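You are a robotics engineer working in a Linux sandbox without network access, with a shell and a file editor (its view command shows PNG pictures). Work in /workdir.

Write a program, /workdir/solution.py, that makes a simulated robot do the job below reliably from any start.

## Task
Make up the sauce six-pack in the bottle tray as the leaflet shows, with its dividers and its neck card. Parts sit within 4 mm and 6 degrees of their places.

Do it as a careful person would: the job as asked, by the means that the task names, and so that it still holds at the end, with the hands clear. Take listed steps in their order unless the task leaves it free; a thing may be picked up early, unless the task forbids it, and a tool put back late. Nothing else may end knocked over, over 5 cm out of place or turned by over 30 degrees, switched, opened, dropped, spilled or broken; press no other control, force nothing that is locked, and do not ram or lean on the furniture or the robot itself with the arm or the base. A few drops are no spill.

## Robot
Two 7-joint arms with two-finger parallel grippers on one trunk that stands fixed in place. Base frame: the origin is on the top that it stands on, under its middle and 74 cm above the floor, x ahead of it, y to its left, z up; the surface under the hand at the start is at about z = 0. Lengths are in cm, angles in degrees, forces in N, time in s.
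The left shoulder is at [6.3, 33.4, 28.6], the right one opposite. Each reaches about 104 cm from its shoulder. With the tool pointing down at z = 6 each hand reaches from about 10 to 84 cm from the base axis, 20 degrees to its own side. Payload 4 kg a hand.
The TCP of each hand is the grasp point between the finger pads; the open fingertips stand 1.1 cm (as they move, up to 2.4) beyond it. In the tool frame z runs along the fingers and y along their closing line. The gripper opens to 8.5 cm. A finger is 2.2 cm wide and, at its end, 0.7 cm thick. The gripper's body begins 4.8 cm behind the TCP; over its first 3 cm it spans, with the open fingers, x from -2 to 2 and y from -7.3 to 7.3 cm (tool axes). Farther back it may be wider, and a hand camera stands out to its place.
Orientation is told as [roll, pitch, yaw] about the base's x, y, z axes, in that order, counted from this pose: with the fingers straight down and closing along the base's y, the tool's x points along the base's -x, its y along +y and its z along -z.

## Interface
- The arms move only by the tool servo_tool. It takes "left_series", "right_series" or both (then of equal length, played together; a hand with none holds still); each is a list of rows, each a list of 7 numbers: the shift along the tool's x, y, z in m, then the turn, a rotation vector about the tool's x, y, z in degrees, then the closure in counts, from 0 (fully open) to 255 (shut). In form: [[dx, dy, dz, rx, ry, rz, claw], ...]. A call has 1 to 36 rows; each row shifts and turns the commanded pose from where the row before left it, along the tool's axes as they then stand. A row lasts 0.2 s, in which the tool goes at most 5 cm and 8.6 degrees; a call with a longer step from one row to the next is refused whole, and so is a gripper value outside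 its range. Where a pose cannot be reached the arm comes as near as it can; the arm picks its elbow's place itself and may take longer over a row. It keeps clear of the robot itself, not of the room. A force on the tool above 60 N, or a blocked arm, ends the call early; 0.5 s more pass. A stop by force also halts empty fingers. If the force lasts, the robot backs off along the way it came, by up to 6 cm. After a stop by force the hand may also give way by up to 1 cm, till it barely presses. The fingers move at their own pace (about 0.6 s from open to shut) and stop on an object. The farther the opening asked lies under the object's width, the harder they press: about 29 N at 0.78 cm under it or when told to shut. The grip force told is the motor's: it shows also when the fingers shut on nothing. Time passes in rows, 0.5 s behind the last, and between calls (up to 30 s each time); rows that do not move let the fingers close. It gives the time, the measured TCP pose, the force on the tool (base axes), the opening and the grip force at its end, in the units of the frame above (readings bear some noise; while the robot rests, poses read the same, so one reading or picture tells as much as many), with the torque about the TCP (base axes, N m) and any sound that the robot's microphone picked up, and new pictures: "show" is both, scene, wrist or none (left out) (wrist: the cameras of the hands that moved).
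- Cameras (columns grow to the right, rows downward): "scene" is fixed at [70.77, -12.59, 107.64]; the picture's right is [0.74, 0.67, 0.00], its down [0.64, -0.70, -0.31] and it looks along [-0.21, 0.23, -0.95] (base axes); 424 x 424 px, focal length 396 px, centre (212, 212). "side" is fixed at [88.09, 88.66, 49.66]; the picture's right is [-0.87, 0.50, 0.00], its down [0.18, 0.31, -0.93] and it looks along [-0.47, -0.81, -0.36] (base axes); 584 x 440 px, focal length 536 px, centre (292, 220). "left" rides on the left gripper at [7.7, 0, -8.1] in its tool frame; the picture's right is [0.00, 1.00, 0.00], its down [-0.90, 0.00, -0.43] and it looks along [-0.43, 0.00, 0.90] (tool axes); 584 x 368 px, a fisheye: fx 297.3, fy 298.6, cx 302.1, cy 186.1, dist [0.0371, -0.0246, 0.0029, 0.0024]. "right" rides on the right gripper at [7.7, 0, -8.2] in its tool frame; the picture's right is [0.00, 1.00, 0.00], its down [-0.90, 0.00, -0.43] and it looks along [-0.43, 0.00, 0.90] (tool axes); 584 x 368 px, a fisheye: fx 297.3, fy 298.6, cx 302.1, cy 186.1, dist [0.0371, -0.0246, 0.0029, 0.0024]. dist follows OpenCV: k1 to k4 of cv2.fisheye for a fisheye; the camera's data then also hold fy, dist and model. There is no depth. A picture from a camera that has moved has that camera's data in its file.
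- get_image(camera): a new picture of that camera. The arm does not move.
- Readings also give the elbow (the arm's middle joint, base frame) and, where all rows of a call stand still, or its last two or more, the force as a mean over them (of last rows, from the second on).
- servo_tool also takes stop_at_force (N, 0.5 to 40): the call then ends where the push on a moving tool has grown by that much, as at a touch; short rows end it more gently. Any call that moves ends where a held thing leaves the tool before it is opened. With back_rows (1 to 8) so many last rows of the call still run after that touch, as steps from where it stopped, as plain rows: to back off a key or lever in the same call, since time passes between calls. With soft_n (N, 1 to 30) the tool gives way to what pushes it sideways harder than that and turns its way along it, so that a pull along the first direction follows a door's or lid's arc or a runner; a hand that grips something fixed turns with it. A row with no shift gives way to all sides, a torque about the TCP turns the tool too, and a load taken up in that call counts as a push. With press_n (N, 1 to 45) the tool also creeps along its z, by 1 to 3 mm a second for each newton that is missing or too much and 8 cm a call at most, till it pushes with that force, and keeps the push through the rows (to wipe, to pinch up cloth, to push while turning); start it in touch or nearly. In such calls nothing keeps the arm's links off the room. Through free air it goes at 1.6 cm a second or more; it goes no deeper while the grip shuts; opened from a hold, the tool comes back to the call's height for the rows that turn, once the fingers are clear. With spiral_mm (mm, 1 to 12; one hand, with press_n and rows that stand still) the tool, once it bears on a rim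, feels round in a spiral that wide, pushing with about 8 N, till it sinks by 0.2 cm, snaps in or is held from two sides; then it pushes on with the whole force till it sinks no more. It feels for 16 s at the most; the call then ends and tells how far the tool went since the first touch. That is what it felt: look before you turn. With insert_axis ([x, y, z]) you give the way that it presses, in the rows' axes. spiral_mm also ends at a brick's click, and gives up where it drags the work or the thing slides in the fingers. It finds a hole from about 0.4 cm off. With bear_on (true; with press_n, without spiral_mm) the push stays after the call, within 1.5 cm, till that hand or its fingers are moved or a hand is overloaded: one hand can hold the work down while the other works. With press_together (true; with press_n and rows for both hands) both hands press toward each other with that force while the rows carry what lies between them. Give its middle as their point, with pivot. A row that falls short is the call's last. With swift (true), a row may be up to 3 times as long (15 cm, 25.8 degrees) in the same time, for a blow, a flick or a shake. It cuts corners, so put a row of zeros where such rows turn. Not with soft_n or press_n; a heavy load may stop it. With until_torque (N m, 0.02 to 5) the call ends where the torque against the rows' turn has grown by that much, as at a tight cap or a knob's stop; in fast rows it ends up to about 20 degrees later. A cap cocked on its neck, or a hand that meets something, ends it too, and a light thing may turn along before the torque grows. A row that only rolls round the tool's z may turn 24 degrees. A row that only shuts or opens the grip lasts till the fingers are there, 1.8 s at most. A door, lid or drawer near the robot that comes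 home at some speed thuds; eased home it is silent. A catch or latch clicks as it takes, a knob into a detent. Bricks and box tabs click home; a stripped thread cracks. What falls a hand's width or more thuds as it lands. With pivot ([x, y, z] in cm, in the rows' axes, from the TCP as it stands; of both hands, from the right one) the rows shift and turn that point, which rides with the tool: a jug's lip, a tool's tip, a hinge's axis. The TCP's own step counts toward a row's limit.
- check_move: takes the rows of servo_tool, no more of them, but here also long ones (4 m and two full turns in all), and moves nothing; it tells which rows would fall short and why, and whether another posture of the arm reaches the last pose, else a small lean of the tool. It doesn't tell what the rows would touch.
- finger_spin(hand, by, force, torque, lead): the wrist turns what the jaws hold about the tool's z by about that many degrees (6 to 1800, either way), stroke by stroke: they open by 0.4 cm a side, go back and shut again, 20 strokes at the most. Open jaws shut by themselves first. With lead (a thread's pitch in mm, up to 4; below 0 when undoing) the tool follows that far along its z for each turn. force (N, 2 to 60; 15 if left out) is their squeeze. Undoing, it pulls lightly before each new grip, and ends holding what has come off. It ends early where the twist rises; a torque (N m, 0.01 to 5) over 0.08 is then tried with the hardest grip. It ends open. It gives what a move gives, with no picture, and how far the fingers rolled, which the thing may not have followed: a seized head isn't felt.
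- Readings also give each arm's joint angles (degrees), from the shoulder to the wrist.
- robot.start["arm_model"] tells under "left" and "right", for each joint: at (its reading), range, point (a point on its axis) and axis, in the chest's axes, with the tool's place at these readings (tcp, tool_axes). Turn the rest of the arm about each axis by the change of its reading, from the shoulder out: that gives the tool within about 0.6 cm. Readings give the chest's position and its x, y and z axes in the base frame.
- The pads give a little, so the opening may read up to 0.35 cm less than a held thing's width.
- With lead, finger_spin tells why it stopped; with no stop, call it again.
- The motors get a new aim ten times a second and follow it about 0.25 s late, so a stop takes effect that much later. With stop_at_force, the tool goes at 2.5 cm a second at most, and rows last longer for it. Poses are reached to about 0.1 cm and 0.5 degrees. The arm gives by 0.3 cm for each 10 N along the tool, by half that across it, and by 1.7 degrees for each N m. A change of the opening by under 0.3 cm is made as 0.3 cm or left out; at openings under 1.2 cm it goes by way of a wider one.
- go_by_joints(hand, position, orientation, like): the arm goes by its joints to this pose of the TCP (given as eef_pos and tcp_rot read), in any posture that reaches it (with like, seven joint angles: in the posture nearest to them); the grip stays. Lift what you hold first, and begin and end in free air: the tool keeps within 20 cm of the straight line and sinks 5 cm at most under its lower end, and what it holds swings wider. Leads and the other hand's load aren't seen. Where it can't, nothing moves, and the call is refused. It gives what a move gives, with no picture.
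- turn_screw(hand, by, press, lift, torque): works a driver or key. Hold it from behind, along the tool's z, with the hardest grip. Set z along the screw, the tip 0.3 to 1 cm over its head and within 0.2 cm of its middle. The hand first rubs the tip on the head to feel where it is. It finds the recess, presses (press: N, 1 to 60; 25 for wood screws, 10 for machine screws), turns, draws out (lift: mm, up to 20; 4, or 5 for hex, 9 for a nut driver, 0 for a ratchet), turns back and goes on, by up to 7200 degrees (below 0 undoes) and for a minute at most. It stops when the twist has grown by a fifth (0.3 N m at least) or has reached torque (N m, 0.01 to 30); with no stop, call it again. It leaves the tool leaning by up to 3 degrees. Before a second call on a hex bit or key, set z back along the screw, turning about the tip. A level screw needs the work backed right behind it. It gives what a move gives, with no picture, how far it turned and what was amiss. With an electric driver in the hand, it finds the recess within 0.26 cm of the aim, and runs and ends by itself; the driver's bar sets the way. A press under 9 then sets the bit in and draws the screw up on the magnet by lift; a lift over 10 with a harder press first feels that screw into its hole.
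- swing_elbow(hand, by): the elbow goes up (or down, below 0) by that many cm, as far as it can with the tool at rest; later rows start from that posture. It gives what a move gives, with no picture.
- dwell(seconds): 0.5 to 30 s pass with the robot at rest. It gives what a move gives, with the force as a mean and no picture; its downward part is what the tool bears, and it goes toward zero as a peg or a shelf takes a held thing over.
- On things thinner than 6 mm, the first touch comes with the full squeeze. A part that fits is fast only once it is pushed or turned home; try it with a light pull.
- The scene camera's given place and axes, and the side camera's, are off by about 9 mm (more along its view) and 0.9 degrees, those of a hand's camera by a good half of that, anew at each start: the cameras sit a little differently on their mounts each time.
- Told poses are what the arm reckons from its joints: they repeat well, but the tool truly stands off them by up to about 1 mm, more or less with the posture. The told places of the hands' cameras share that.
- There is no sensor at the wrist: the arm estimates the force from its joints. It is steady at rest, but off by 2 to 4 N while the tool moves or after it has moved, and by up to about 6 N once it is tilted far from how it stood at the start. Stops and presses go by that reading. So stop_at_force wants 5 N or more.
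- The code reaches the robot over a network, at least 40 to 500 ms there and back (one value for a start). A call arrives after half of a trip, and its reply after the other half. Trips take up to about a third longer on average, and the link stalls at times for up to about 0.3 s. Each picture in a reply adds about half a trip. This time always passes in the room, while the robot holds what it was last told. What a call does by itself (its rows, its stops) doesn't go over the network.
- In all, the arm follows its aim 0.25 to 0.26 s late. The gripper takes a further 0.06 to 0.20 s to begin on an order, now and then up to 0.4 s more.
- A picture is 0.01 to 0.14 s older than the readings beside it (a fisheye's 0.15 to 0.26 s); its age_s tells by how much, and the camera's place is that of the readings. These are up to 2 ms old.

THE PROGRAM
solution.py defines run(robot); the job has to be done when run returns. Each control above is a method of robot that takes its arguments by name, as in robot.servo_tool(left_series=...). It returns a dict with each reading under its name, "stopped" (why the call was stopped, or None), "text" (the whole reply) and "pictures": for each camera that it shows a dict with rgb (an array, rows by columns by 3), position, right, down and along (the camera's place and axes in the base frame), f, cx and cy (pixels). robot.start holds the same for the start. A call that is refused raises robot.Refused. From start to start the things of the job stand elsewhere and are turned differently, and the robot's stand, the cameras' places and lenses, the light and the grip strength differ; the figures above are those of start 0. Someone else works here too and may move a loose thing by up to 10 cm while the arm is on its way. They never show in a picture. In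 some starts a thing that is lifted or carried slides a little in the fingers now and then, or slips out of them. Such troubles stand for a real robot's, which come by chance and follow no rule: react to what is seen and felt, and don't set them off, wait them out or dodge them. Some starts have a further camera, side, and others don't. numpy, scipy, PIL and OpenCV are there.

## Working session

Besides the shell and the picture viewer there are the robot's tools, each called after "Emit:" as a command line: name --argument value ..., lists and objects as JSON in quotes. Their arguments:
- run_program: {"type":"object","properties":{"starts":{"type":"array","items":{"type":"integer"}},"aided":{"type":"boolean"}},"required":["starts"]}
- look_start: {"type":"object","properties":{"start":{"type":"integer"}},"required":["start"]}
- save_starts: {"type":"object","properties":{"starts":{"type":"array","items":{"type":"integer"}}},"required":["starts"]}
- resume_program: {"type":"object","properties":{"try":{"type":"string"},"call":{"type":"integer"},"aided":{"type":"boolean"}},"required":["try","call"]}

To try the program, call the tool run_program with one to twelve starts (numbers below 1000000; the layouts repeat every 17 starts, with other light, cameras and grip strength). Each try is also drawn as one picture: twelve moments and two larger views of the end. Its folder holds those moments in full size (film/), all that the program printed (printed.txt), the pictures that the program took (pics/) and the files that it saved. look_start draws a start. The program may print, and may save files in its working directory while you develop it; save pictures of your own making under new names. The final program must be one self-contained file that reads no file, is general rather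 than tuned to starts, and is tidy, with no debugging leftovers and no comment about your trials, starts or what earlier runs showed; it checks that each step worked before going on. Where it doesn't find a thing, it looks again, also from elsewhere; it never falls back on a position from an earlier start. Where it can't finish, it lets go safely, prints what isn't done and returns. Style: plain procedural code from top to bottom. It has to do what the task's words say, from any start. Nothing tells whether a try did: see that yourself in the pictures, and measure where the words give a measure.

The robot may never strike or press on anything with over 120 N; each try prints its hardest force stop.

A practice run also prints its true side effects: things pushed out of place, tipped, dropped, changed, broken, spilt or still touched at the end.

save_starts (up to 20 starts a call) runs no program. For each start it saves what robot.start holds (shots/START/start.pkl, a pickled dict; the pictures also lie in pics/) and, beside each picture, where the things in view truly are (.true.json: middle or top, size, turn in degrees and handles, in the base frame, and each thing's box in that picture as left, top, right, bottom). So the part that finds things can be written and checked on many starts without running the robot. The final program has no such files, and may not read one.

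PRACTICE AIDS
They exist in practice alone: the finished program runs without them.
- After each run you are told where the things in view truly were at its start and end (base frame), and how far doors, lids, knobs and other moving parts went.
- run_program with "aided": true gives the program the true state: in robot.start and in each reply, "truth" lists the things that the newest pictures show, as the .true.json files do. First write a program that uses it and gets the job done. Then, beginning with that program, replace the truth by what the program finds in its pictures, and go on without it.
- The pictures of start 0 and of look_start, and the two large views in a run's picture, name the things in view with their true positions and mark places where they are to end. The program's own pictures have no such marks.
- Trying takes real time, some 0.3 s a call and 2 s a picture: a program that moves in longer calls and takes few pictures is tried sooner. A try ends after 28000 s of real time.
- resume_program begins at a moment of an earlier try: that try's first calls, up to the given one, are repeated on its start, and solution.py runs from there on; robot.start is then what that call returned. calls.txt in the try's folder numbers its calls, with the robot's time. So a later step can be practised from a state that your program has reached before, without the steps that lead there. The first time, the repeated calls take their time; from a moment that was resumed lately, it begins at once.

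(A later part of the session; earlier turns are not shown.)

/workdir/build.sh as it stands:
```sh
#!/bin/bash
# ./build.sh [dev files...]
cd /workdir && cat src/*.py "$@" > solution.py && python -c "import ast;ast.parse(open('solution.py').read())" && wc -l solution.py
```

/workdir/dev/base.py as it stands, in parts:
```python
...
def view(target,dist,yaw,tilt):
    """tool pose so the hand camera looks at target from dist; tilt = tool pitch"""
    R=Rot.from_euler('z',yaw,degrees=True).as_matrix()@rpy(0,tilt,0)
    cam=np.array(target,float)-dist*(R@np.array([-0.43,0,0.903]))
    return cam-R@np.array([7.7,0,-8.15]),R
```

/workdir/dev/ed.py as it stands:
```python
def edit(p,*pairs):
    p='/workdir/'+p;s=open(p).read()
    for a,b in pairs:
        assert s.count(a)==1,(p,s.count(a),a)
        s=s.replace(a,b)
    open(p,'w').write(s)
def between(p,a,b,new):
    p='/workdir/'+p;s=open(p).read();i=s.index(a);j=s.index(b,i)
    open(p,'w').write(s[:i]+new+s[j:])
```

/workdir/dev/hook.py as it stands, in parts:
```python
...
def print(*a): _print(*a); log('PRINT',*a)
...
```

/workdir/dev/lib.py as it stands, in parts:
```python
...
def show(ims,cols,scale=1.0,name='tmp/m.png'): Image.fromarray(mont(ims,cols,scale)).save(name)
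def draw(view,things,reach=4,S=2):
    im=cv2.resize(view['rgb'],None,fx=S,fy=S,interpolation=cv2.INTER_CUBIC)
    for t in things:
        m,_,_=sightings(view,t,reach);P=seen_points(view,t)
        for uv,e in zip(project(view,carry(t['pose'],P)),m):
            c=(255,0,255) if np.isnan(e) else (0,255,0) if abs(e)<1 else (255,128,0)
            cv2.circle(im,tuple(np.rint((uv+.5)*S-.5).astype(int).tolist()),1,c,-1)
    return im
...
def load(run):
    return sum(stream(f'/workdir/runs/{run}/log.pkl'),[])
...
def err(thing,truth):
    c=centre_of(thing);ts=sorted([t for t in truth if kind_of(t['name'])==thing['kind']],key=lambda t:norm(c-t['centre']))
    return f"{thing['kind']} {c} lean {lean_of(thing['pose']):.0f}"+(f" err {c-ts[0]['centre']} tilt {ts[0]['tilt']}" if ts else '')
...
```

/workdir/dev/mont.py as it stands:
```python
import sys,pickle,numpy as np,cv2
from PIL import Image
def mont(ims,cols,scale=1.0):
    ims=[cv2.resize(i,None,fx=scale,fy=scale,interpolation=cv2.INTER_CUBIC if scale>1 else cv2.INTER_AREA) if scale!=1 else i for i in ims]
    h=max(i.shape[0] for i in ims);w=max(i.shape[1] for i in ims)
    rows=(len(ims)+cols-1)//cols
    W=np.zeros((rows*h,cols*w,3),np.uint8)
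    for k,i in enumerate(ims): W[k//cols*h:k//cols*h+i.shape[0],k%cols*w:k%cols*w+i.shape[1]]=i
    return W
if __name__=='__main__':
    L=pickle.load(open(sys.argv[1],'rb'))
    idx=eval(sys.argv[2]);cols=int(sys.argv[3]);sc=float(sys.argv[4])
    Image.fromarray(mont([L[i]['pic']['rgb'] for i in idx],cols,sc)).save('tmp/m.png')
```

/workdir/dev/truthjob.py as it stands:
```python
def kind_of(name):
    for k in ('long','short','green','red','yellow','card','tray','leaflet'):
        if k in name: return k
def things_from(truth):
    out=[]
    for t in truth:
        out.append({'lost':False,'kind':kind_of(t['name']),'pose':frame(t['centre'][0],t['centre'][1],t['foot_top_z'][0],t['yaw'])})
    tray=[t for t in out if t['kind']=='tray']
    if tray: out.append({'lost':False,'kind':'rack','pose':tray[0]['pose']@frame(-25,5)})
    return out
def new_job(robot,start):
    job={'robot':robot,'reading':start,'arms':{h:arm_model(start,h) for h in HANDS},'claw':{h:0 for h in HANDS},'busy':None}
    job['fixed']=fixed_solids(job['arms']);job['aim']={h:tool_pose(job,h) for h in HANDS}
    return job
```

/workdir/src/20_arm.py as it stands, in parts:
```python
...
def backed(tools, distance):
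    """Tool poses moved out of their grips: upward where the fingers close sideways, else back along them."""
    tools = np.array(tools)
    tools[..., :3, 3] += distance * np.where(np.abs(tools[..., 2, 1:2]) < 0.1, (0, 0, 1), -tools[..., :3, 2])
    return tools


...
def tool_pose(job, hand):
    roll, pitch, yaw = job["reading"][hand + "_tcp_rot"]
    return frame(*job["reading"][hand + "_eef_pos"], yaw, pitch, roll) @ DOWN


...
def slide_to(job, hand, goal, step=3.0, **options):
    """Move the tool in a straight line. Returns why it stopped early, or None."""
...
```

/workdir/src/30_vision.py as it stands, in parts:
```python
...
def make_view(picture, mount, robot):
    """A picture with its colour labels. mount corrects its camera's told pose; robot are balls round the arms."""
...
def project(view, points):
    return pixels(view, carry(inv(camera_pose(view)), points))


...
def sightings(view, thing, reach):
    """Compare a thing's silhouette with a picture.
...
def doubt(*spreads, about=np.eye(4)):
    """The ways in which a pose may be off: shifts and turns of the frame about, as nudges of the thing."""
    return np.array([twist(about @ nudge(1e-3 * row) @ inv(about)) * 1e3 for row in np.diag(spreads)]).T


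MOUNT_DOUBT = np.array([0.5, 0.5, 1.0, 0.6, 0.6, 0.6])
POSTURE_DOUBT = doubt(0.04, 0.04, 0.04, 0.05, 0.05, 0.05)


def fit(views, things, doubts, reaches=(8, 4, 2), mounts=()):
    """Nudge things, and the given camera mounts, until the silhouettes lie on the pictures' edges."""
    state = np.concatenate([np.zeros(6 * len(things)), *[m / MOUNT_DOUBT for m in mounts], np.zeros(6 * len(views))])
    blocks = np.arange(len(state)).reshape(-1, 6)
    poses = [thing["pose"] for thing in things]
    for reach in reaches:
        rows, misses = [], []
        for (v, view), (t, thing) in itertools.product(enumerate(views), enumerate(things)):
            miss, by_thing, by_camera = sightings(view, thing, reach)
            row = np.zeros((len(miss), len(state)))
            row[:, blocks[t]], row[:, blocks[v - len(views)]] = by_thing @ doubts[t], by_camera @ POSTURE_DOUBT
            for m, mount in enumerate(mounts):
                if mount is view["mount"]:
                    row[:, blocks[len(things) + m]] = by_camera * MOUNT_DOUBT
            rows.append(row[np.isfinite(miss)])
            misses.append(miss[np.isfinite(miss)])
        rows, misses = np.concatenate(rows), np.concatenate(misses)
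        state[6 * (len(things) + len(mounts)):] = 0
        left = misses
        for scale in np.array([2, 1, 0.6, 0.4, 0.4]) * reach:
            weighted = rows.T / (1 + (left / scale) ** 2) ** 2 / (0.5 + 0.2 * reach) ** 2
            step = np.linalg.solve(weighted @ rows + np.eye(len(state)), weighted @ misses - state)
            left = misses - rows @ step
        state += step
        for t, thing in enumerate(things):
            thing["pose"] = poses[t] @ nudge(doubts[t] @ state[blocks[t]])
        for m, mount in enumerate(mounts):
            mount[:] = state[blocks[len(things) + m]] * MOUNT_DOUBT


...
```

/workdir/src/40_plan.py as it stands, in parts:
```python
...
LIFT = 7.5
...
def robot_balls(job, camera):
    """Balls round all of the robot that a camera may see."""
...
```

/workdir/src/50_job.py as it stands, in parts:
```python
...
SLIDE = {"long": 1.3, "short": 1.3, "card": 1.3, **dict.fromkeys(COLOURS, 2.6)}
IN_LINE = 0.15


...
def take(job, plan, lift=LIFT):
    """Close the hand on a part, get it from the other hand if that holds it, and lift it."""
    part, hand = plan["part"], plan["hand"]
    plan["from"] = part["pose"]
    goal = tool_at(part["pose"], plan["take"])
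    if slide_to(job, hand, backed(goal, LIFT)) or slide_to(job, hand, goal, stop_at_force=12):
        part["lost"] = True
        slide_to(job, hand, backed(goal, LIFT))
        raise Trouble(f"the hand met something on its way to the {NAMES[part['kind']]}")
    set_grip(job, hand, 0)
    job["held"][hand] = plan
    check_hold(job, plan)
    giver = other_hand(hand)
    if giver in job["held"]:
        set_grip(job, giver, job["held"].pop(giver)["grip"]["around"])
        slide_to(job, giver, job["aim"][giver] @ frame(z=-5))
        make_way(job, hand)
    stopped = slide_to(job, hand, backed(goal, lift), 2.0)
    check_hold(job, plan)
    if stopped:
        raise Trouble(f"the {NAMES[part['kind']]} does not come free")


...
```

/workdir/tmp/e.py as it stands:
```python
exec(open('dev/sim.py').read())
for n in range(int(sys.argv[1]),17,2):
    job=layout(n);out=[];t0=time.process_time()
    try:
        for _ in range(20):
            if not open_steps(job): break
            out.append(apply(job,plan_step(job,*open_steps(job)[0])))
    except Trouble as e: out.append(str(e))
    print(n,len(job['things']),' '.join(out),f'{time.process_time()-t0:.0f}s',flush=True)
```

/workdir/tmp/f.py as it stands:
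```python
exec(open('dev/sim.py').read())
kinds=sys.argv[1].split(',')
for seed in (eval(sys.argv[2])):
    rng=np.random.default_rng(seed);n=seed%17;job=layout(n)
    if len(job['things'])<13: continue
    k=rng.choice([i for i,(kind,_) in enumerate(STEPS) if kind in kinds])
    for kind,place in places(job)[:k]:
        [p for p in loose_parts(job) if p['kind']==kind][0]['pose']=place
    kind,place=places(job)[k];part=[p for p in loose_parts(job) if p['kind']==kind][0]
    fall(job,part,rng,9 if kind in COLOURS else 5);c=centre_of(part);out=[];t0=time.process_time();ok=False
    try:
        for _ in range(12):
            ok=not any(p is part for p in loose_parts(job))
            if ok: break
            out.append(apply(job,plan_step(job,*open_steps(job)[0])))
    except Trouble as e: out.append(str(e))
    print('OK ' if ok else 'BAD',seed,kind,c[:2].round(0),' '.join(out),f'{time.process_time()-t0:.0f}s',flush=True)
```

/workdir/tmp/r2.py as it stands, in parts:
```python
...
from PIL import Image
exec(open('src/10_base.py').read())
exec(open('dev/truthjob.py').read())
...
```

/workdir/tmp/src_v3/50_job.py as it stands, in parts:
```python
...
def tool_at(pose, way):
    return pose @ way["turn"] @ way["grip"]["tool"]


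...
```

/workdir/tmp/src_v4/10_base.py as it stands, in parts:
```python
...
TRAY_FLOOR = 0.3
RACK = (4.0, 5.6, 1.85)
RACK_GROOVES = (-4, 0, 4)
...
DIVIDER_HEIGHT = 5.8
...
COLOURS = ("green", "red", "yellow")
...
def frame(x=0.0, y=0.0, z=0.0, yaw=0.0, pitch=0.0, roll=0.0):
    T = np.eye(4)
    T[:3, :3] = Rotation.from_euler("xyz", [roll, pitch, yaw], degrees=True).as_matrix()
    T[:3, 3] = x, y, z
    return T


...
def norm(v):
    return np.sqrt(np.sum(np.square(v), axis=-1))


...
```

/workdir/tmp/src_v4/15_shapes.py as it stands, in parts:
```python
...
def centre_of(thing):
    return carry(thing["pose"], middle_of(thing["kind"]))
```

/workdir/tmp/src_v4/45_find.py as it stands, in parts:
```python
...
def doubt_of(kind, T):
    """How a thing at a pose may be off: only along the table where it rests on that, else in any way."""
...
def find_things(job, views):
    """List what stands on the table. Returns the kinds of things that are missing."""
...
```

View /workdir/tmp/m2.png

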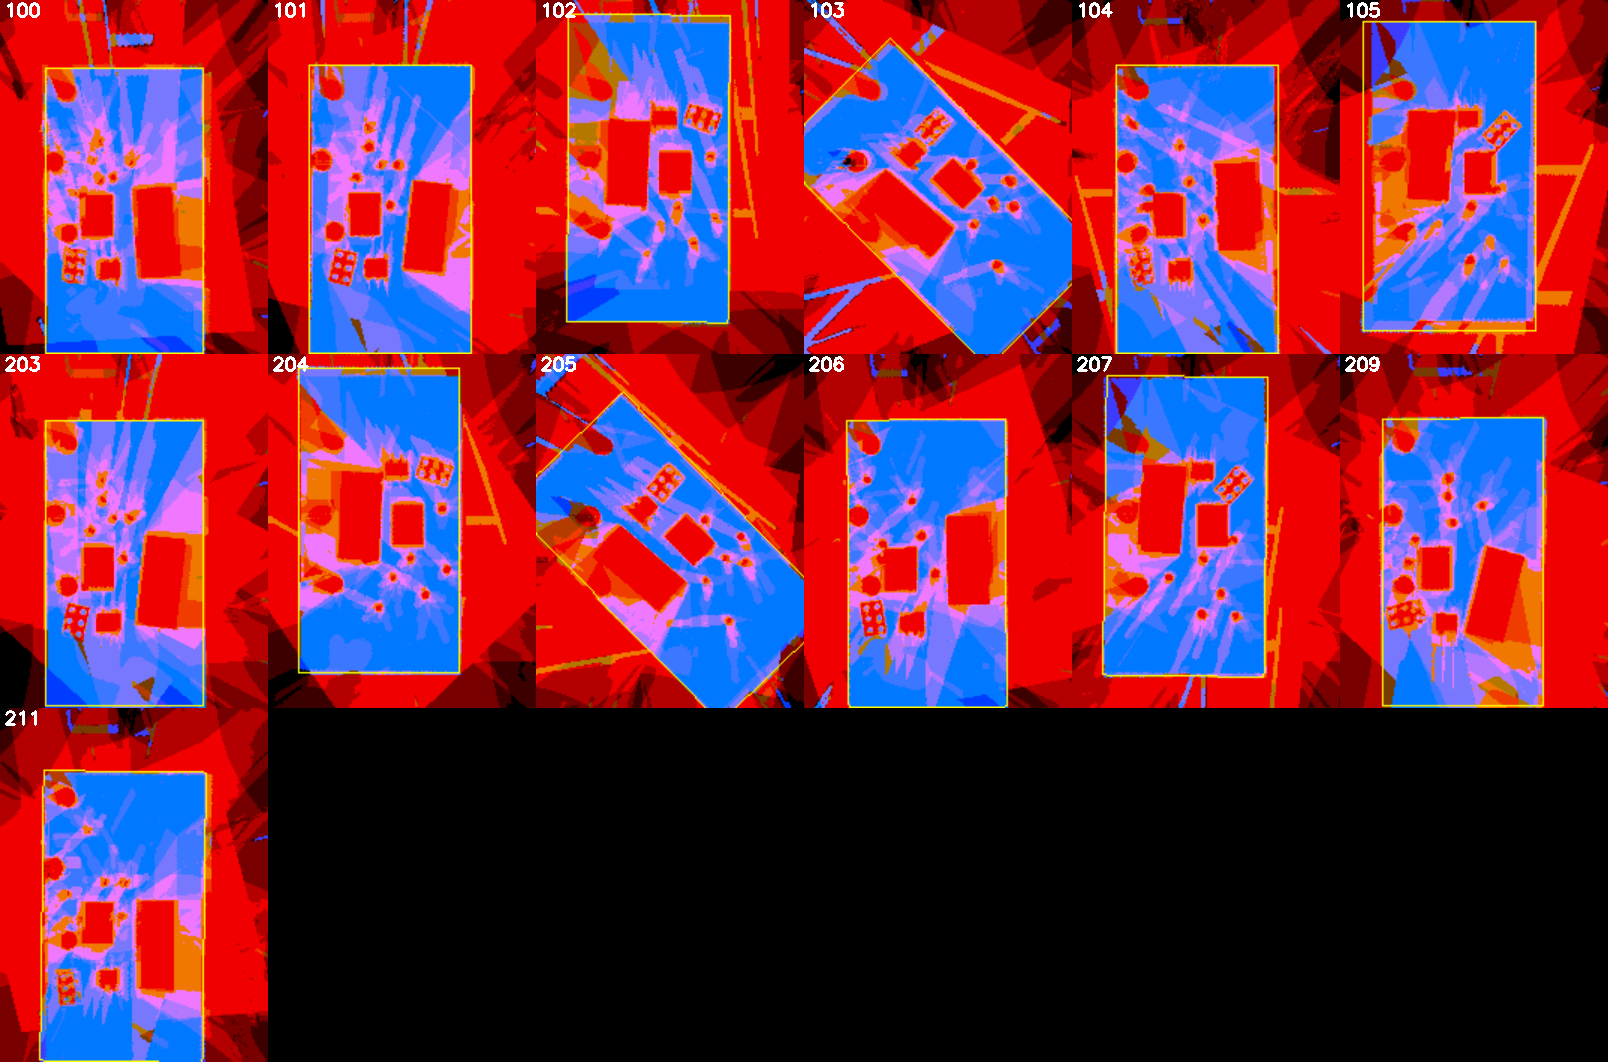

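```bash
cd /workdir && awk '/c55\]/{f=1} /c111\]/{f=0} f' runs/016_start206/log.txt | grep -v "fitted \[[0-9]*, [0-9]*, [0-9]*\|====" | cut -c1-200 | head -40; sed -n 55,70p runs/016_start206/calls.txt | tr '\n' ';'; tail -12 runs/016_start206/log.txt | cut -c1-200
```

```text
[ 143.7 c55] INJECT long 0.54 [28.51 30.37 13.15]
[ 146.4 c57] PRINT Trouble: INJECT 57.
[ 146.4 c57] free_hands 
[ 147.8 c58] put_back 
[ 151.8 c61]   stopped servo_tool stopped in row 3 (left hand): the force on the tool changed by as much as was asked; the commanded pose now lies on the row's line, as far along as th
[ 155.7 c61] lower -> (True, array([-0.36, -0.  , -1.16, -0.23, -0.3 , -0.09]), [-0.3, -0.3, 3.5]) (0.0s)
[ 161.3 c65] find_again long LOST at [28.92 50.03  3.5 ] yaw 89.9 lean 0 err [-0.08  2.03  0.  ] dyaw -0.1 tilt 0
[ 177.8 c75] locate -> (True, [24, 25, 26, 27, 28, 29]) (2.0s)
[ 177.8 c75] find_again -> long at [28.96 47.93  3.5 ] yaw 90.1 lean 0 err [-0.04 -0.07  0.  ] dyaw 0.1 tilt 0 (4.7s)
[ 177.8 c75] plan_step -> left cost 5.7 grip 0.3,2.6 lean 20 to [19.98 24.95  0.3 ] lean 0 | long at [28.96 47.93  3.5 ] yaw 90.1 lean 0 err [-0.04 -0.07  0.  ] dyaw 0.1 tilt 0 (0.2s)
[ 219.6 c83]     fitted [30, 33] long at [28.86 47.99  3.5 ] yaw 89.9 lean 1 err [-0.14 -0.01 -0.  ] dyaw -0.1 tilt 0 222 0.62
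[ 219.6 c83] approach -> (True, 'long at [28.91 47.99  3.5 ] yaw 89.9 lean 0 err [-0.09 -0.01  0.  ] dyaw -0.1 tilt 0') (30.7s)
[ 229.2 c87] take -> 0.28 (0.0s)
[ 234.0 c89]     fitted [34] tray at [19.94 25.04  2.6 ] yaw 90.1 lean 0 err [ 1.04  0.64 -0.8 ] dyaw 7.1 tilt 0 122 0.81
[ 234.0 c89] aim_at_tray -> [-0.08  0.04  0.03  0.    0.    0.  ] (0.2s)
[ 268.3 c91]   stopped servo_tool stopped in row 3 (left hand): the force on the tool changed by as much as was asked; the commanded pose now lies on the row's line, as far along as th
[ 275.8 c94]   stopped servo_tool stopped in row 2 (left hand): the force on the tool changed by as much as was asked; the commanded pose now lies on the row's line, as far along as th
[ 285.7 c97]   stopped servo_tool stopped in row 2 (left hand): the force on the tool changed by as much as was asked; the commanded pose now lies on the row's line, as far along as th
[ 303.7 c100]   stopped servo_tool stopped in row 1 (left hand): the force on the tool changed by as much as was asked; the commanded pose now lies on the row's line, as far along as th
[ 310.5 c103]   stopped servo_tool stopped in row 2 (left hand): the force on the tool changed by as much as was asked; the commanded pose now lies on the row's line, as far along as th
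[ 396.4 c106] lower -> (True, array([-0.3 , -0.03, -0.01, -0.12, -1.1 , -0.04]), [0.0, -5.5, 6.4]) (14.8s)
[ 402.1 c110]     evidence [26.1  0.1]
[ 402.1 c110] sits_right -> (True, 35, 'long at [19.98 24.95  3.2 ] yaw 90.1 lean 0 err [-0.02 -0.25 -0.4 ] dyaw 0.1 tilt 0') (0.2s)
[ 402.1 c110] plan_step -> left cost 4.8 grip 0.3,2.6 lean 20 to [19.98 22.3   0.3 ] lean 0 | short at [25.22 49.98  3.5 ] yaw 91.5 lean 0 err [ 0.22 -0.02  0.  ] dyaw 1.5 tilt 0 (0.4s)
[ 418.4 c118]     fitted [36, 39] short at [25.07 50.    3.5 ] yaw 87.9 lean 1 err [ 0.07 -0.   -0.  ] dyaw -2.1 tilt 0 194 0.66
[ 418.4 c118] approach -> (True, 'short at [25.05 50.    3.5 ] yaw 87.9 lean 0 err [ 0.05 -0.    0.  ] dyaw -2.1 tilt 0') (0.8s)
[ 427.2 c122] take -> 0.28 (0.0s)
[ 430.7 c124]     fitted [40] tray at [19.88 25.    2.6 ] yaw 90.0 lean 0 err [ 0.08 -0.1  -0.4 ] dyaw 0.0 tilt 4 143 0.8
[ 430.7 c124] aim_at_tray -> [-0.1  -0.05  0.04  0.02  0.    0.05] (0.0s)
[ 433.1 c126]   stopped servo_tool stopped in row 3 (left hand): the force on the tool changed by as much as was asked; the commanded pose now lies on the row's line, as far along as th
[ 437.2 c126] lower -> (True, array([-0.34, -0.01, -1.03, -0.2 , -0.2 ,  0.01]), [-1.5, -0.6, 0.6]) (0.0s)
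[ 442.7 c130]     evidence [9.7 0. ]
[ 442.7 c130] sits_right -> (True, 41, 'short at [19.98 22.3   3.2 ] yaw -179.9 lean 0 err [-0.12  0.   -0.4 ] dyaw 0.1 tilt 4') (0.2s)
[ 442.7 c130] plan_step -> left cost 5.0 grip 0.3,2.6 lean 20 to [19.98 27.6   0.3 ] lean 0 | short at [20.79 49.97  3.5 ] yaw 89.8 lean 0 err [-0.21 -0.03  0.  ] dyaw -0.2 tilt 0 (0.1s)
[ 464.4 c138]     fitted [42, 45] short at [20.97 50.01  3.5 ] yaw 90.0 lean 0 err [-0.03  0.01 -0.  ] dyaw 0.0 tilt 0 166 0.74
[ 464.4 c138] approach -> (True, 'short at [20.98 50.01  3.5 ] yaw 90.0 lean 0 err [-0.02  0.01  0.  ] dyaw 0.0 tilt 0') (0.8s)
[ 473.4 c142] take -> 0.28 (0.0s)
[ 475.9 c143] INJECT short 0.38 [25.8  42.19 13.56]
[ 478.9 c145] PRINT Trouble: INJECT 145.
[ 478.9 c145] free_hands 
55 143.7 s go_by_joints;56 145.2 s servo_tool;57 146.4 s servo_tool;58 147.8 s dwell;59 150.8 s go_by_joints;60 151.8 s servo_tool;61 155.7 s servo_tool;62 157.4 s servo_tool;63 158.9 s servo_tool;64 160.2 s servo_tool;65 161.3 s servo_tool;66 163.1 s go_by_joints;67 163.7 s get_image;68 167.8 s go_by_joints;69 168.5 s get_image;70 173.2 s go_by_joints;[2525.7 c1068] aim_at_tray -> [-0.09 -0.05 -0.07 -0.09  0.15  0.16] (0.1s)
[2528.2 c1070]   stopped servo_tool stopped in row 2 (left hand): the force on the tool changed by as much as was asked; the commanded pose now lies on the row's line, as far along as th
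[2533.3 c1073]   stopped servo_tool stopped in row 1 (left hand): the force on the tool changed by as much as was asked; the commanded pose now lies on the row's line, as far along as th
[2537.5 c1076]   stopped servo_tool stopped in row 1 (left hand): the force on the tool changed by as much as was asked; the commanded pose now lies on the row's line, as far along as th
[2541.9 c1079]   stopped servo_tool stopped in row 1 (left hand): the force on the tool changed by as much as was asked; the commanded pose now lies on the row's line, as far along as th
[2546.1 c1082]   stopped servo_tool stopped in row 1 (left hand): the force on the tool changed by as much as was asked; the commanded pose now lies on the row's line, as far along as th
[2550.3 c1085]   stopped servo_tool stopped in row 1 (left hand): the force on the tool changed by as much as was asked; the commanded pose now lies on the row's line, as far along as th
[2557.9 c1088] lower -> (True, array([ 0.32, -0.05, -0.2 ,  0.18, -0.75, -0.2 ]), [-0.1, 2.7, 5.7]) (0.1s)
[2561.4 c1091]     evidence [11.2  3.5]
[2561.4 c1091] sits_right -> (True, 271, 'card at [19.98 24.95 12.5 ] yaw 90.1 lean 0 err [-0.12  0.15 -0.2 ] dyaw 0.1 tilt 1') (0.2s)
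[2571.6 c1095] pack_is_whole -> True (0.5s)
[2583.5 c1099] PRINT The six-pack is made up.
```

```bash
cd /workdir && export OMP_NUM_THREADS=1; python - <<'E'
import sys;sys.path.insert(0,'dev')
from ed import *
edit('src/50_job.py',('''    goal = tool_at(part["pose"], plan["take"])
    if slide_to(job, hand, backed(goal, LIFT)) or slide_to(job, hand, goal, stop_at_force=12):
        part["lost"] = True
''','''    goal = tool_at(part["pose"], plan["take"])
    if not slide_to(job, hand, backed(goal, LIFT)):
        slide_to(job, hand, backed(goal, -EDGE_DIP * (plan["grip"]["width"] == DIVIDER_HEIGHT)), stop_at_force=12)
    if norm((tool_pose(job, hand) - goal)[:3, 3]) > 0.7:
        part["lost"] = True
'''),('''IN_LINE = 0.15
''','''# The fingertips reach this much deeper for a divider that they take edge to edge, so as not to pass over it.
EDGE_DIP = 0.4
IN_LINE = 0.15
'''))
edit('src/10_base.py',("RACK = (4.0, 5.6, 1.85)","RACK = (4.0, 5.6, 2.0)"))
E
cat tmp/c.py; (python tmp/c.py 0 > tmp/c0.txt 2>&1 &) ; python tmp/c.py 1 > tmp/c1.txt 2>&1; sleep 20; cut -c1-250 tmp/c0.txt tmp/c1.txt
```

```text
exec(open('dev/lib.py').read())
for d in sorted(glob.glob('runs/00[89]_*'))[int(sys.argv[1])::2]:
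    r=d.split('/')[-1];L=load(r)
    n=[i for i,l in enumerate(L) if l['things']][0]
    truth={}
    for l in L[:n]:
        for t in l['truth']: truth[t['name'],tuple(np.round(t['centre']))]=t
    for side in (1,0):
        if side and not any(l['cam']=='side' for l in L[:n]): continue
        job=new_job(None,{**_st,**L[n]['r']});job['mounts']={};job['things']=[]
        views=[make_view(l['pic'],job['mounts'].setdefault(l['cam'],np.zeros(6)),robot_balls({'arms':ARMS,'reading':l['r']},l['cam'])) for l in L[:n] if side or l['cam']!='side']
        t0=time.time();miss=find_things(job,views);es=[]
        for t in job['things']:
            ts=[x for x in truth.values() if kind_of(x['name'])==t['kind']]
            if not ts: continue
            c=centre_of(t);x=min(ts,key=lambda x:norm(c[:2]-x['centre'][:2]))
            es.append(f"{t['kind'][:2]}{norm(c[:2]-x['centre'][:2]):.1f}"+(f"/{(yaw_of(t['pose'])-x['yaw']+90)%180-90:.0f}" if t['kind'] not in COLOURS else ''))
        print(r,len(views),miss,' '.join(es),f'{time.time()-t0:.0f}s',flush=True)
008_start0 12 [] tr0.1/0 le0.1/-0 ca0.1/-0 gr0.3 gr0.1 re0.1 re0.1 ye0.2 ye0.1 sh0.1/0 sh0.0/0 lo0.0/-0 7s
008_start0 10 [] tr0.1/0 le0.2/-0 ca0.1/0 gr0.1 gr0.2 re0.0 re0.1 ye0.1 ye0.2 sh0.0/0 sh0.0/0 lo0.0/-0 6s
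008_start11 12 [] tr0.2/0 le0.3/-0 ca0.2/0 gr0.2 gr0.2 re0.2 re0.2 ye0.2 ye0.1 sh0.2/0 sh0.2/-0 lo0.3/-0 7s
008_start11 10 [] tr0.2/0 le0.3/-0 ca0.2/0 gr0.2 gr0.2 re0.2 re0.2 ye0.1 ye0.1 sh0.1/0 sh0.2/-0 lo0.3/-0 6s
009_start12 12 [] tr0.1/0 le0.1/0 ca0.4/-0 gr0.1 gr0.1 re0.2 re0.1 ye0.1 ye0.1 lo0.2/0 sh0.3/0 sh0.3/0 6s
009_start12 10 [] tr0.1/0 le0.0/0 ca0.3/-0 gr0.1 gr0.1 re0.1 re0.1 ye0.1 ye0.1 lo0.2/-0 sh0.2/-0 sh0.3/-0 6s
009_start16 12 [] tr0.1/-0 le0.1/0 ca0.1/-0 gr0.1 gr0.2 re0.1 re0.2 ye0.1 ye0.2 lo0.1/-0 sh0.1/-0 sh0.1/0 6s
009_start16 10 [] tr0.1/0 le0.1/0 ca0.1/-0 gr0.1 gr0.2 re0.1 re0.2 ye0.1 ye0.2 lo0.1/0 sh0.1/-0 sh0.1/0 6s
009_start18 12 [] tr0.1/-0 le0.2/-1 ca0.1/0 gr0.0 gr0.1 re2.1 re0.1 ye0.1 ye1.7 sh0.1/-0 sh0.0/-0 lo0.2/0 6s
009_start18 10 [] tr0.1/-0 le0.1/-1 ca0.1/0 gr0.0 gr0.1 re0.2 re0.0 ye0.1 ye0.0 sh0.1/-0 sh0.0/-0 lo0.2/0 6s
009_start2 12 [] tr0.0/0 le0.2/0 ca0.2/0 gr0.2 gr0.2 re0.1 re0.1 ye0.1 ye0.0 lo0.2/0 sh0.2/0 sh0.2/0 6s
009_start2 10 [] tr0.0/0 le0.2/0 ca0.3/1 gr0.2 gr0.2 re0.1 re0.1 ye0.1 ye0.0 lo0.2/0 sh0.2/0 sh0.2/0 6s
009_start21 12 [] tr0.1/0 le0.1/1 ca0.0/-0 gr0.1 gr0.2 re0.1 re0.0 ye0.0 ye0.2 sh0.2/0 sh0.0/0 lo0.0/-0 7s
009_start21 10 [] tr0.1/0 le0.2/0 ca0.1/0 gr0.1 gr0.2 re0.1 re0.0 ye0.0 ye0.1 sh0.1/-0 sh0.0/0 lo0.1/-0 6s
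009_start4 12 [] tr0.2/0 le0.1/0 ca0.1/-0 gr0.2 gr0.2 re0.2 re0.2 ye0.1 ye0.2 sh0.1/0 sh0.2/0 lo0.2/-0 7s
009_start4 10 [] tr0.2/0 le0.1/0 ca0.1/-0 gr0.2 gr0.1 re0.2 re0.2 ye0.1 ye0.0 sh0.1/-0 sh0.2/0 lo0.2/-0 5s
008_start1 12 [] tr0.2/-0 le0.1/-0 ca0.1/0 gr0.2 gr0.2 re0.5 re0.0 ye0.2 ye0.2 sh0.1/0 sh0.1/0 lo0.1/0 7s
008_start1 10 [] tr0.2/-0 le0.2/-0 ca0.1/0 gr0.2 gr0.2 re0.4 re0.1 ye0.2 ye0.2 sh0.1/0 sh0.1/0 lo0.1/0 6s
008_start9 12 [] tr0.2/-0 le0.2/0 ca0.3/0 gr0.2 gr0.2 re0.2 re0.1 ye0.2 ye0.2 lo0.2/-0 sh0.1/0 sh0.2/0 7s
008_start9 10 [] tr0.2/0 le0.2/0 ca0.2/0 gr0.2 gr0.2 re0.1 re0.2 ye0.2 ye0.2 lo0.2/0 sh0.2/0 sh0.2/0 6s
009_start15 12 [] tr0.1/0 le0.2/0 ca0.2/0 gr0.1 gr0.0 re0.0 re0.0 ye0.1 ye0.0 lo0.2/0 sh0.2/-0 sh0.2/-0 6s
009_start15 10 [] tr0.1/0 le0.2/0 ca0.2/0 gr0.1 gr0.0 re0.0 re0.0 ye0.1 ye0.0 lo0.2/0 sh0.2/-0 sh0.2/-0 6s
009_start17 12 [] tr0.2/-0 le0.2/-0 ca0.3/-0 gr0.1 gr0.2 re0.2 re0.3 ye0.3 ye0.3 sh0.2/-0 sh0.2/0 lo0.2/-0 6s
009_start17 10 [] tr0.2/0 le0.2/-0 ca0.2/-0 gr0.1 gr0.2 re0.2 re0.2 ye0.2 ye0.3 sh0.2/-0 sh0.2/0 lo0.2/-0 5s
009_start19 12 [] tr0.2/-0 le0.2/0 ca0.2/0 gr0.1 gr0.1 re0.1 re0.1 ye0.1 ye0.2 lo0.2/-0 sh0.2/-0 sh0.2/-0 7s
009_start19 10 [] tr0.2/-0 le0.1/0 ca0.2/-0 gr0.1 gr0.1 re0.1 re0.1 ye0.1 ye0.2 lo0.1/-0 sh0.2/-0 sh0.1/-0 6s
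009_start20 12 [] tr0.1/0 le0.2/0 ca0.1/-0 gr0.1 gr0.1 re0.2 re0.1 ye0.1 ye0.1 sh0.1/0 sh0.1/0 lo0.1/0 7s
009_start20 10 [] tr0.1/0 le0.2/0 ca0.1/0 gr0.1 gr0.1 re0.1 re0.1 ye0.1 ye0.1 sh0.1/0 sh0.1/0 lo0.1/0 6s
009_start3 12 [] tr0.1/0 le0.1/0 ca0.2/-0 gr0.2 gr0.1 re0.4 re0.1 ye0.2 ye0.2 sh0.2/-0 sh0.1/0 lo0.1/-0 7s
009_start3 10 [] tr0.1/0 le0.2/0 ca0.2/0 gr0.2 gr0.1 re0.3 re0.1 ye0.1 ye0.3 sh0.2/-0 sh0.1/0 lo0.1/-0 6s
009_start5 12 [] tr0.2/0 le0.3/-0 ca0.2/-0 gr0.0 gr0.1 re0.1 re0.1 ye0.1 ye0.1 lo0.3/0 sh0.3/-0 sh0.3/0 7s
009_start5 10 [] tr0.2/0 le0.3/-0 ca0.2/-0 gr0.0 gr0.0 re0.1 re0.0 ye0.1 ye0.1 lo0.3/0 sh0.3/0 sh0.3/0 6s
```

```bash
cd /workdir && export OMP_NUM_THREADS=1; cat > tmp/o.py <<'E'
exec(open('dev/lib.py').read())
L=load('009_start18');n=[i for i,l in enumerate(L) if l['things']][0]
truth=[t for l in L[:n] for t in l['truth']]
job=new_job(None,{**_st,**L[n]['r']});job['mounts']={};job['things']=[]
views=[make_view(l['pic'],job['mounts'].setdefault(l['cam'],np.zeros(6)),robot_balls({'arms':ARMS,'reading':l['r']},l['cam'])) for l in L[:n]]
_f=fitted;bad=[]
def fitted(views,kind,pose,*a,**k):
    r=_f(views,kind,pose,*a,**k)
    if kind in COLOURS:
        print(err({'kind':kind,'pose':pose},truth),'->',err(r[0],truth),r[1:]);bad.append((views,r[0]))
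    return r
find_things(job,views);print(job['mounts'])
ims=[]
for vs,t in bad:
    if min(norm(centre_of(t)-x['centre']) for x in truth)>1:
        for v in vs:
            u=project(v,centre_of(t)+(0,0,3))
            if 0<u[0]<v['rgb'].shape[1] and 0<u[1]<v['rgb'].shape[0]: ims.append(cv2.getRectSubPix(draw(v,[t],4,3),(200,200),tuple(u*3)))
show(ims,8)
E
python tmp/o.py
```

```text
green [53.36 30.02  6.45] lean 0 err [ 0.26  0.52 -0.05] tilt 0 -> green [53.1  29.52  6.45] lean 0 err [ 0.    0.02 -0.05] tilt 0 (np.int64(89), np.float64(0.7542372881355932))
green [62.46 19.52  6.45] lean 0 err [ 0.46  0.72 -0.05] tilt 0 -> green [62.05 18.87  6.45] lean 0 err [ 0.05  0.07 -0.05] tilt 0 (np.int64(50), np.float64(0.6493506493506493))
red [64.56 49.62  6.45] lean 0 err [ 0.96  1.52 -0.05] tilt 0 -> red [64.53 50.03  6.45] lean 0 err [ 0.93  1.93 -0.05] tilt 0 (np.int64(17), np.float64(0.20238095238095238))
red [51.96  2.72  6.45] lean 0 err [-0.74  1.22 -0.05] tilt 0 -> red [52.72  1.55  6.45] lean 0 err [ 0.02  0.05 -0.05] tilt 0 (np.int64(76), np.float64(0.8172043010752689))
yellow [69.46  9.72  6.45] lean 0 err [ 0.06  0.62 -0.05] tilt 0 -> yellow [69.36  9.23  6.45] lean 0 err [-0.04  0.13 -0.05] tilt 0 (np.int64(72), np.float64(0.7272727272727273))
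yellow [72.26 22.32  6.45] lean 0 err [ 0.96  1.02 -0.05] tilt 0 -> yellow [72.27 22.67  6.45] lean 0 err [ 0.97  1.37 -0.05] tilt 0 (np.int64(18), np.float64(0.21951219512195122))
{'scene': array([-0.25, -0.09, -0.17,  0.24, -0.65,  0.1 ]), 'right': array([ 0.77, -0.19, -0.04,  0.01, -0.9 , -0.02]), 'left': array([ 0.2 ,  0.04, -0.  , -0.27,  0.04,  0.23]), 'side': array([ 0.41, -0.12,  0.52,  0.23,  1.03, -0.2 ])}
```

View /workdir/tmp/m.png

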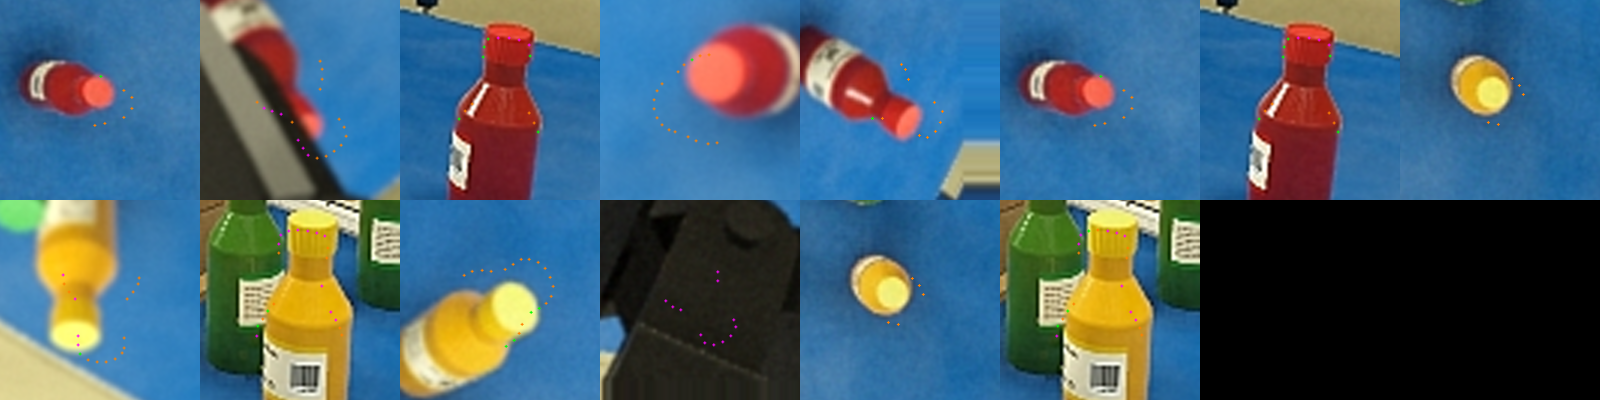

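```bash
cd /workdir && export OMP_NUM_THREADS=1; cat >> tmp/o.py <<'E'
vs=bad[2][0];t={'kind':'red','pose':frame(64.56,49.62,0)}
for reach in (18,18,12,7,4,2):
    print(reach,err(t,truth))
    if reach==18:
        for v in vs:
            m=sightings(v,t,reach)[0]
            if len(m): print('    ',np.round(m).tolist())
    fit(vs,[t],[doubt_of('red',t['pose'])],(reach,))
E
python tmp/o.py | tail -n +8 | sed 's/\.0,/,/g' | cut -c1-220
```

```text
18 red [64.56 49.62  6.45] lean 0 err [ 0.96  1.52 -0.05] tilt 0
     [-5, 0, 1, -6, -6, -6, inf]
     [-7, -7, -6, nan, nan, nan, nan, -6, -2, -7, -7, -7, -7, nan, nan, nan, 1, -4, inf]
     [3, 4, 5, 1, 0, -2, 2, 6, 5, 5, 4, -2, -2, -3, 2.0]
     [-10, -10, -2, -0, 1, 2, -9, -10, -13, -13, -13, -13, -12, inf, inf]
     [-6, -6, -1, -2, -6, -7, -6, -6, -6, inf, inf]
     [-5, 0, 1, -6, -6, -6, inf]
     [3, 4, 5, 1, 0, -2, 2, 5, 5, 5, 4, -2, -2, -3, 2.0]
18 red [64.46 49.19  6.45] lean 0 err [ 0.86  1.09 -0.05] tilt 0
     [-4, 1, 1, -4, -5, -4, -0.0]
     [-5, -5, -5, nan, nan, nan, nan, -4, -5, -5, -5, nan, nan, nan, nan, nan, -2, -3.0]
     [6, 7, 7, -1, -4, -5, 4, 6, 5, 5, -1, -9, -5, -6, 5.0]
     [-7, -8, -1, -1, -0, 1, 3, -6, -7, -9, -10, -9, -9, -9, -10, -8, -6.0]
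     [-4, -4, -2, -2, -4, -5, -5, -5, -5, inf, -2.0]
     [-4, 1, 1, -4, -5, -4, -0.0]
     [6, 7, 7, -1, -4, -5, 4, 6, 5, 5, -1, -9, -5, -6, 5.0]
12 red [64.51 49.1   6.45] lean 0 err [ 0.91  1.   -0.05] tilt 0
7 red [64.44 49.01  6.45] lean 0 err [ 0.84  0.91 -0.05] tilt 0
4 red [63.88 48.37  6.45] lean 0 err [ 0.28  0.27 -0.05] tilt 0
2 red [63.74 48.11  6.45] lean 0 err [ 0.14  0.01 -0.05] tilt 0
```

```bash
cd /workdir && export OMP_NUM_THREADS=1; (python tmp/a.py > tmp/a_old.txt 2>&1); python - <<'E'
import sys;sys.path.insert(0,'dev')
from ed import *
edit('src/30_vision.py',('''            row[:, blocks[t]], row[:, blocks[v - len(views)]] = by_thing @ doubts[t], by_camera @ POSTURE_DOUBT
''','''            row[:, blocks[t]] = by_thing @ doubts[t]
            row[:, blocks[v - len(views)]] = by_camera * (POSTURE_DOUBT if mounts or view["fisheye"] else FIXED_DOUBT)
'''),('''MOUNT_DOUBT = np.array([0.5, 0.5, 1.0, 0.6, 0.6, 0.6])
POSTURE_DOUBT = doubt(0.04, 0.04, 0.04, 0.05, 0.05, 0.05)
''','''# How far a camera may be off: on its mount, then still with the arm's posture or, if fixed, away from the tray.
MOUNT_DOUBT = np.array([0.5, 0.5, 1.0, 0.6, 0.6, 0.6])
POSTURE_DOUBT = np.array([0.04, 0.04, 0.04, 0.05, 0.05, 0.05])
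FIXED_DOUBT = MOUNT_DOUBT / 2
'''))
E
(python tmp/c.py 0 > tmp/c0.txt 2>&1 &) ; python tmp/a.py > tmp/a_new.txt 2>&1; python tmp/c.py 1 > tmp/c1.txt 2>&1; cut -c1-250 tmp/c0.txt tmp/c1.txt | grep " 12 "; paste -d'\n' tmp/a_old.txt tmp/a_new.txt | cut -c1-160
```

```text
008_start0 12 [] tr0.1/0 le0.2/-0 ca0.1/0 gr0.1 gr0.1 re0.1 re0.1 ye0.2 ye0.1 sh0.0/0 sh0.0/0 lo0.1/-0 7s
008_start11 12 [] tr0.2/0 le0.3/-0 ca0.2/0 gr0.2 gr0.2 re0.2 re0.2 ye0.2 ye0.1 sh0.1/0 sh0.1/-0 lo0.2/-0 6s
009_start12 12 [] tr0.1/0 le0.1/0 ca0.3/-0 gr0.1 gr0.1 re0.1 re0.1 ye0.1 ye0.1 lo0.2/0 sh0.3/0 sh0.4/0 6s
009_start16 12 [] tr0.1/-0 le0.1/0 ca0.1/-0 gr0.1 gr0.2 re0.1 re0.2 ye0.1 ye0.2 lo0.1/-0 sh0.1/-0 sh0.1/0 6s
009_start18 12 [] tr0.1/-0 le0.1/-1 ca0.1/0 gr0.0 gr0.1 re0.2 re0.0 ye0.2 ye0.0 sh0.1/-0 sh0.0/-0 lo0.1/0 6s
009_start2 12 [] tr0.0/0 le0.2/0 ca0.2/0 gr0.2 gr0.2 re0.1 re0.1 ye0.1 ye0.0 lo0.2/0 sh0.2/0 sh0.2/-0 6s
009_start21 12 [] tr0.1/0 le0.2/0 ca0.1/-0 gr0.1 gr0.2 re0.1 re0.0 ye0.0 ye0.1 sh0.2/0 sh0.1/0 lo0.1/-0 6s
009_start4 12 [] tr0.2/0 le0.1/0 ca0.1/-0 gr0.2 gr0.2 re0.2 re0.2 ye0.1 ye0.1 sh0.1/0 sh0.2/0 lo0.2/-0 6s
008_start1 12 [] tr0.2/0 le0.1/-0 ca0.1/0 gr0.2 gr0.2 re0.5 re0.1 ye0.2 ye0.3 sh0.1/0 sh0.1/0 lo0.1/0 6s
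008_start9 12 [] tr0.2/0 le0.2/0 ca0.2/0 gr0.2 gr0.2 re0.1 re0.1 ye0.2 ye0.2 lo0.2/-0 sh0.1/0 sh0.2/-0 6s
009_start15 12 [] tr0.1/0 le0.2/0 ca0.1/0 gr0.1 gr0.0 re0.0 re0.1 ye0.1 ye0.1 lo0.2/0 sh0.2/-0 sh0.2/-0 6s
009_start17 12 [] tr0.2/-0 le0.2/-0 ca0.2/-0 gr0.1 gr0.2 re0.2 re0.2 ye0.2 ye0.3 sh0.2/-0 sh0.2/0 lo0.2/-0 6s
009_start19 12 [] tr0.2/-0 le0.1/0 ca0.2/-0 gr0.0 gr0.1 re0.1 re0.1 ye0.1 ye0.1 lo0.2/-0 sh0.1/-0 sh0.2/-0 6s
009_start20 12 [] tr0.1/0 le0.2/0 ca0.1/-0 gr0.2 gr0.1 re0.1 re0.1 ye0.1 ye0.1 sh0.1/0 sh0.1/0 lo0.1/0 6s
009_start3 12 [] tr0.1/0 le0.2/0 ca0.2/0 gr0.3 gr0.1 re0.4 re0.1 ye0.3 ye0.1 sh0.2/-0 sh0.2/0 lo0.2/0 6s
009_start5 12 [] tr0.2/0 le0.3/-0 ca0.2/-0 gr0.0 gr0.0 re0.1 re0.0 ye0.1 ye0.1 lo0.3/0 sh0.3/0 sh0.3/0 6s
008_start0 63 1 True card [40.06  4.88 12.5 ] lean 0 err [ 0.06 -0.12  0.  ] tilt 0 1.7
008_start0 63 1 True card [40.07  4.89 12.5 ] lean 0 err [ 0.07 -0.11  0.  ] tilt 0 1.9
008_start11 24 1 True short [17.68 10.85  3.5 ] lean 0 err [-0.12  0.05  0.  ] tilt 0 1.5
008_start11 24 1 True short [17.69 10.85  3.5 ] lean 0 err [-0.11  0.05  0.  ] tilt 0 1.7
008_start11 31 1 True short [17.62 10.71  3.5 ] lean 0 err [-0.18  0.01  0.  ] tilt 1 1.4
008_start11 31 1 True short [17.62 10.71  3.5 ] lean 0 err [-0.18  0.01 -0.  ] tilt 1 1.7
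008_start11 77 1 True card [38.99 24.8  12.5 ] lean 0 err [-0.01  0.1  -0.  ] tilt 1 1.3
008_start11 77 1 True card [38.99 24.8  12.5 ] lean 0 err [-0.01  0.1  -0.  ] tilt 1 1.6
009_start12 41 2 True green [37.02 -8.11  2.3 ] lean 90 err [ 0.02 -0.11  0.  ] tilt 90 1.3
009_start12 41 2 True green [37.01 -8.11  2.3 ] lean 90 err [ 0.01 -0.11  0.  ] tilt 90 1.5
009_start12 45 1 True yellow [19.89 -1.94  2.3 ] lean 90 err [-0.11 -0.04 -0.  ] tilt 90 1.4
009_start12 45 1 True yellow [19.89 -1.93  2.3 ] lean 90 err [-0.11 -0.03 -0.  ] tilt 90 1.5
009_start12 53 1 True green [39.81 -4.08  6.45] lean 0 err [ 0.01  0.02 -0.05] tilt 0 1.3
009_start12 53 1 True green [39.82 -4.08  6.45] lean 0 err [ 0.02  0.02 -0.05] tilt 0 1.4
009_start15 23 1 True short [21.19 49.81  3.5 ] lean 0 err [0.09 0.01 0.  ] tilt 1 1.2
009_start15 23 1 True short [21.2  49.86  3.5 ] lean 0 err [ 0.1   0.06 -0.  ] tilt 1 1.2
009_start16 21 1 True long [20.2  24.99  3.2 ] lean 0 err [ 0.2  -0.01 -0.  ] tilt 0 1.5
009_start16 21 1 True long [20.19 24.97  3.2 ] lean 0 err [ 0.19 -0.03 -0.  ] tilt 0 1.5
009_start19 26 1 True short [19.67 22.57  3.2 ] lean 0 err [-0.03  0.07 -0.  ] tilt 0 1.4
009_start19 26 1 True short [19.67 22.58  3.2 ] lean 0 err [-0.03  0.08 -0.  ] tilt 0 1.4
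009_start2 26 1 True short [20.21 22.42  3.2 ] lean 0 err [ 0.21  0.02 -0.  ] tilt 0 0.9
009_start2 26 1 True short [20.21 22.42  3.2 ] lean 0 err [ 0.21  0.02 -0.  ] tilt 0 0.9
009_start20 41 1 True green [54.65 37.99  2.3 ] lean 90 err [0.05 0.09 0.  ] tilt 90 1.5
009_start20 41 1 True green [54.65 37.98  2.3 ] lean 90 err [0.05 0.08 0.  ] tilt 90 1.5
009_start20 49 1 True green [54.67 25.14  6.45] lean 0 err [-0.03  0.04 -0.05] tilt 0 1.4
009_start20 49 1 True green [54.67 25.15  6.45] lean 0 err [-0.03  0.05 -0.05] tilt 0 1.4
009_start20 59 1 True red [51.39 41.34  2.3 ] lean 90 err [-0.11  0.04  0.  ] tilt 90 1.4
009_start20 59 1 True red [51.4  41.34  2.3 ] lean 90 err [-0.1   0.04  0.  ] tilt 90 1.4
009_start21 19 1 True long [14.94 -7.93  3.5 ] lean 0 err [-0.06  0.07  0.  ] tilt 5 1.7
009_start21 19 1 True long [14.95 -7.93  3.5 ] lean 0 err [-0.05  0.07  0.  ] tilt 5 1.7
009_start21 60 1 True yellow [76.58 14.99  6.45] lean 0 err [-0.02  0.09 -0.05] tilt 0 1.3
009_start21 60 1 True yellow [76.57 14.99  6.45] lean 0 err [-0.03  0.09 -0.05] tilt 0 1.3
009_start3 45 1 True red [51.24 30.22  2.3 ] lean 90 err [ 0.04 -0.08 -0.  ] tilt 90 1.5
009_start3 45 1 True red [51.24 30.21  2.3 ] lean 90 err [ 0.04 -0.09 -0.  ] tilt 90 1.4
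009_start5 26 1 True short [19.66 22.41  3.2 ] lean 0 err [-0.04  0.01 -0.  ] tilt 0 1.6
009_start5 26 1 True short [19.66 22.41  3.2 ] lean 0 err [-0.04  0.01 -0.  ] tilt 0 1.6
009_start5 61 1 True short [23.8  49.88  2.47] lean 90 err [-0.1  -0.02  0.27] tilt 90 1.8
009_start5 61 1 True short [23.82 49.89  2.5 ] lean 90 err [-0.08 -0.01  0.3 ] tilt 90 1.7
```

```bash
cd /workdir && export OMP_NUM_THREADS=1; (python tmp/e.py > tmp/e.txt 2>&1 &); ./build.sh; awk 'length>120{print FILENAME": "FNR": "length}' src/*.py; python - <<'E'
import ast,re,collections
s=open('/workdir/solution.py').read();t=ast.parse(s)
names=[n.name for n in t.body if isinstance(n,(ast.FunctionDef,ast.ClassDef))]+[x.id for n in t.body if isinstance(n,ast.Assign) for g in n.targets for x in ast.walk(g) if isinstance(x,ast.Name)]
names+=[(a.asname or a.name) for n in t.body if isinstance(n,(ast.Import,ast.ImportFrom)) for a in n.names]
used=collections.Counter(x.id for x in ast.walk(t) if isinstance(x,ast.Name) and isinstance(x.ctx,ast.Load))
print('unused',[n for n in names if not used[n]],'dups',[n for n,c in collections.Counter(names).items() if c>1])
for f in ast.walk(t):
    if isinstance(f,ast.FunctionDef):
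        st={x.id for x in ast.walk(f) if isinstance(x,ast.Name) and isinstance(x.ctx,ast.Store)}|{a.arg for a in f.args.args}
        ld={x.id for x in ast.walk(f) if isinstance(x,ast.Name) and isinstance(x.ctx,ast.Load)}
        if st-ld-{'_'}: print(f.name,st-ld-{'_'})
E
python tmp/f.py long,short 'range(0,40)' | cut -c1-120 | grep -v "^OK .*[lr][0-9]*(5.8,7.2)>[lr][0-9]*(0.3,2.6) [0-9]*s"; cut -c1-200 tmp/e.txt
```

```text
1974 solution.py
src/40_plan.py: 294: 121
unused ['run'] dups []
BAD 5 short [25. 40.] no arm can bring the short divider to its place 0s
BAD 7 short [27. 42.] lDRAG[-3. -1.] no arm can bring the short divider to its place 2s
BAD 12 short [19. 40.] rDRAG[-3. -0.] l4(0.3,2.6) no arm can bring the short divider to its place 1s
BAD 15 short [23. 40.] no arm can bring the short divider to its place 0s
BAD 19 short [27. 43.] lDRAG[-6. -2.] l5(0.3,2.6) no arm can bring the short divider to its place 2s
BAD 22 short [26. 58.] no arm can bring the short divider to its place 0s
OK  23 long [56. 35.] l16(5.8,6.4)>r10(0.3,2.6) 18s
BAD 24 short [16. 41.] l4(0.3,2.6) no arm can bring the short divider to its place 1s
OK  26 short [46. 41.] l14(5.8,6.4)>r10(0.3,2.6) 7s
OK  27 long [29. 58.] l14(5.8,6.4)>r8(0.3,2.6) 10s
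Traceback (most recent call last):
  File "/workdir/tmp/e.py", line 2, in <module>
    for n in range(int(sys.argv[1]),17,2):
                       ~~~~~~~~^^^
IndexError: list index out of range
```

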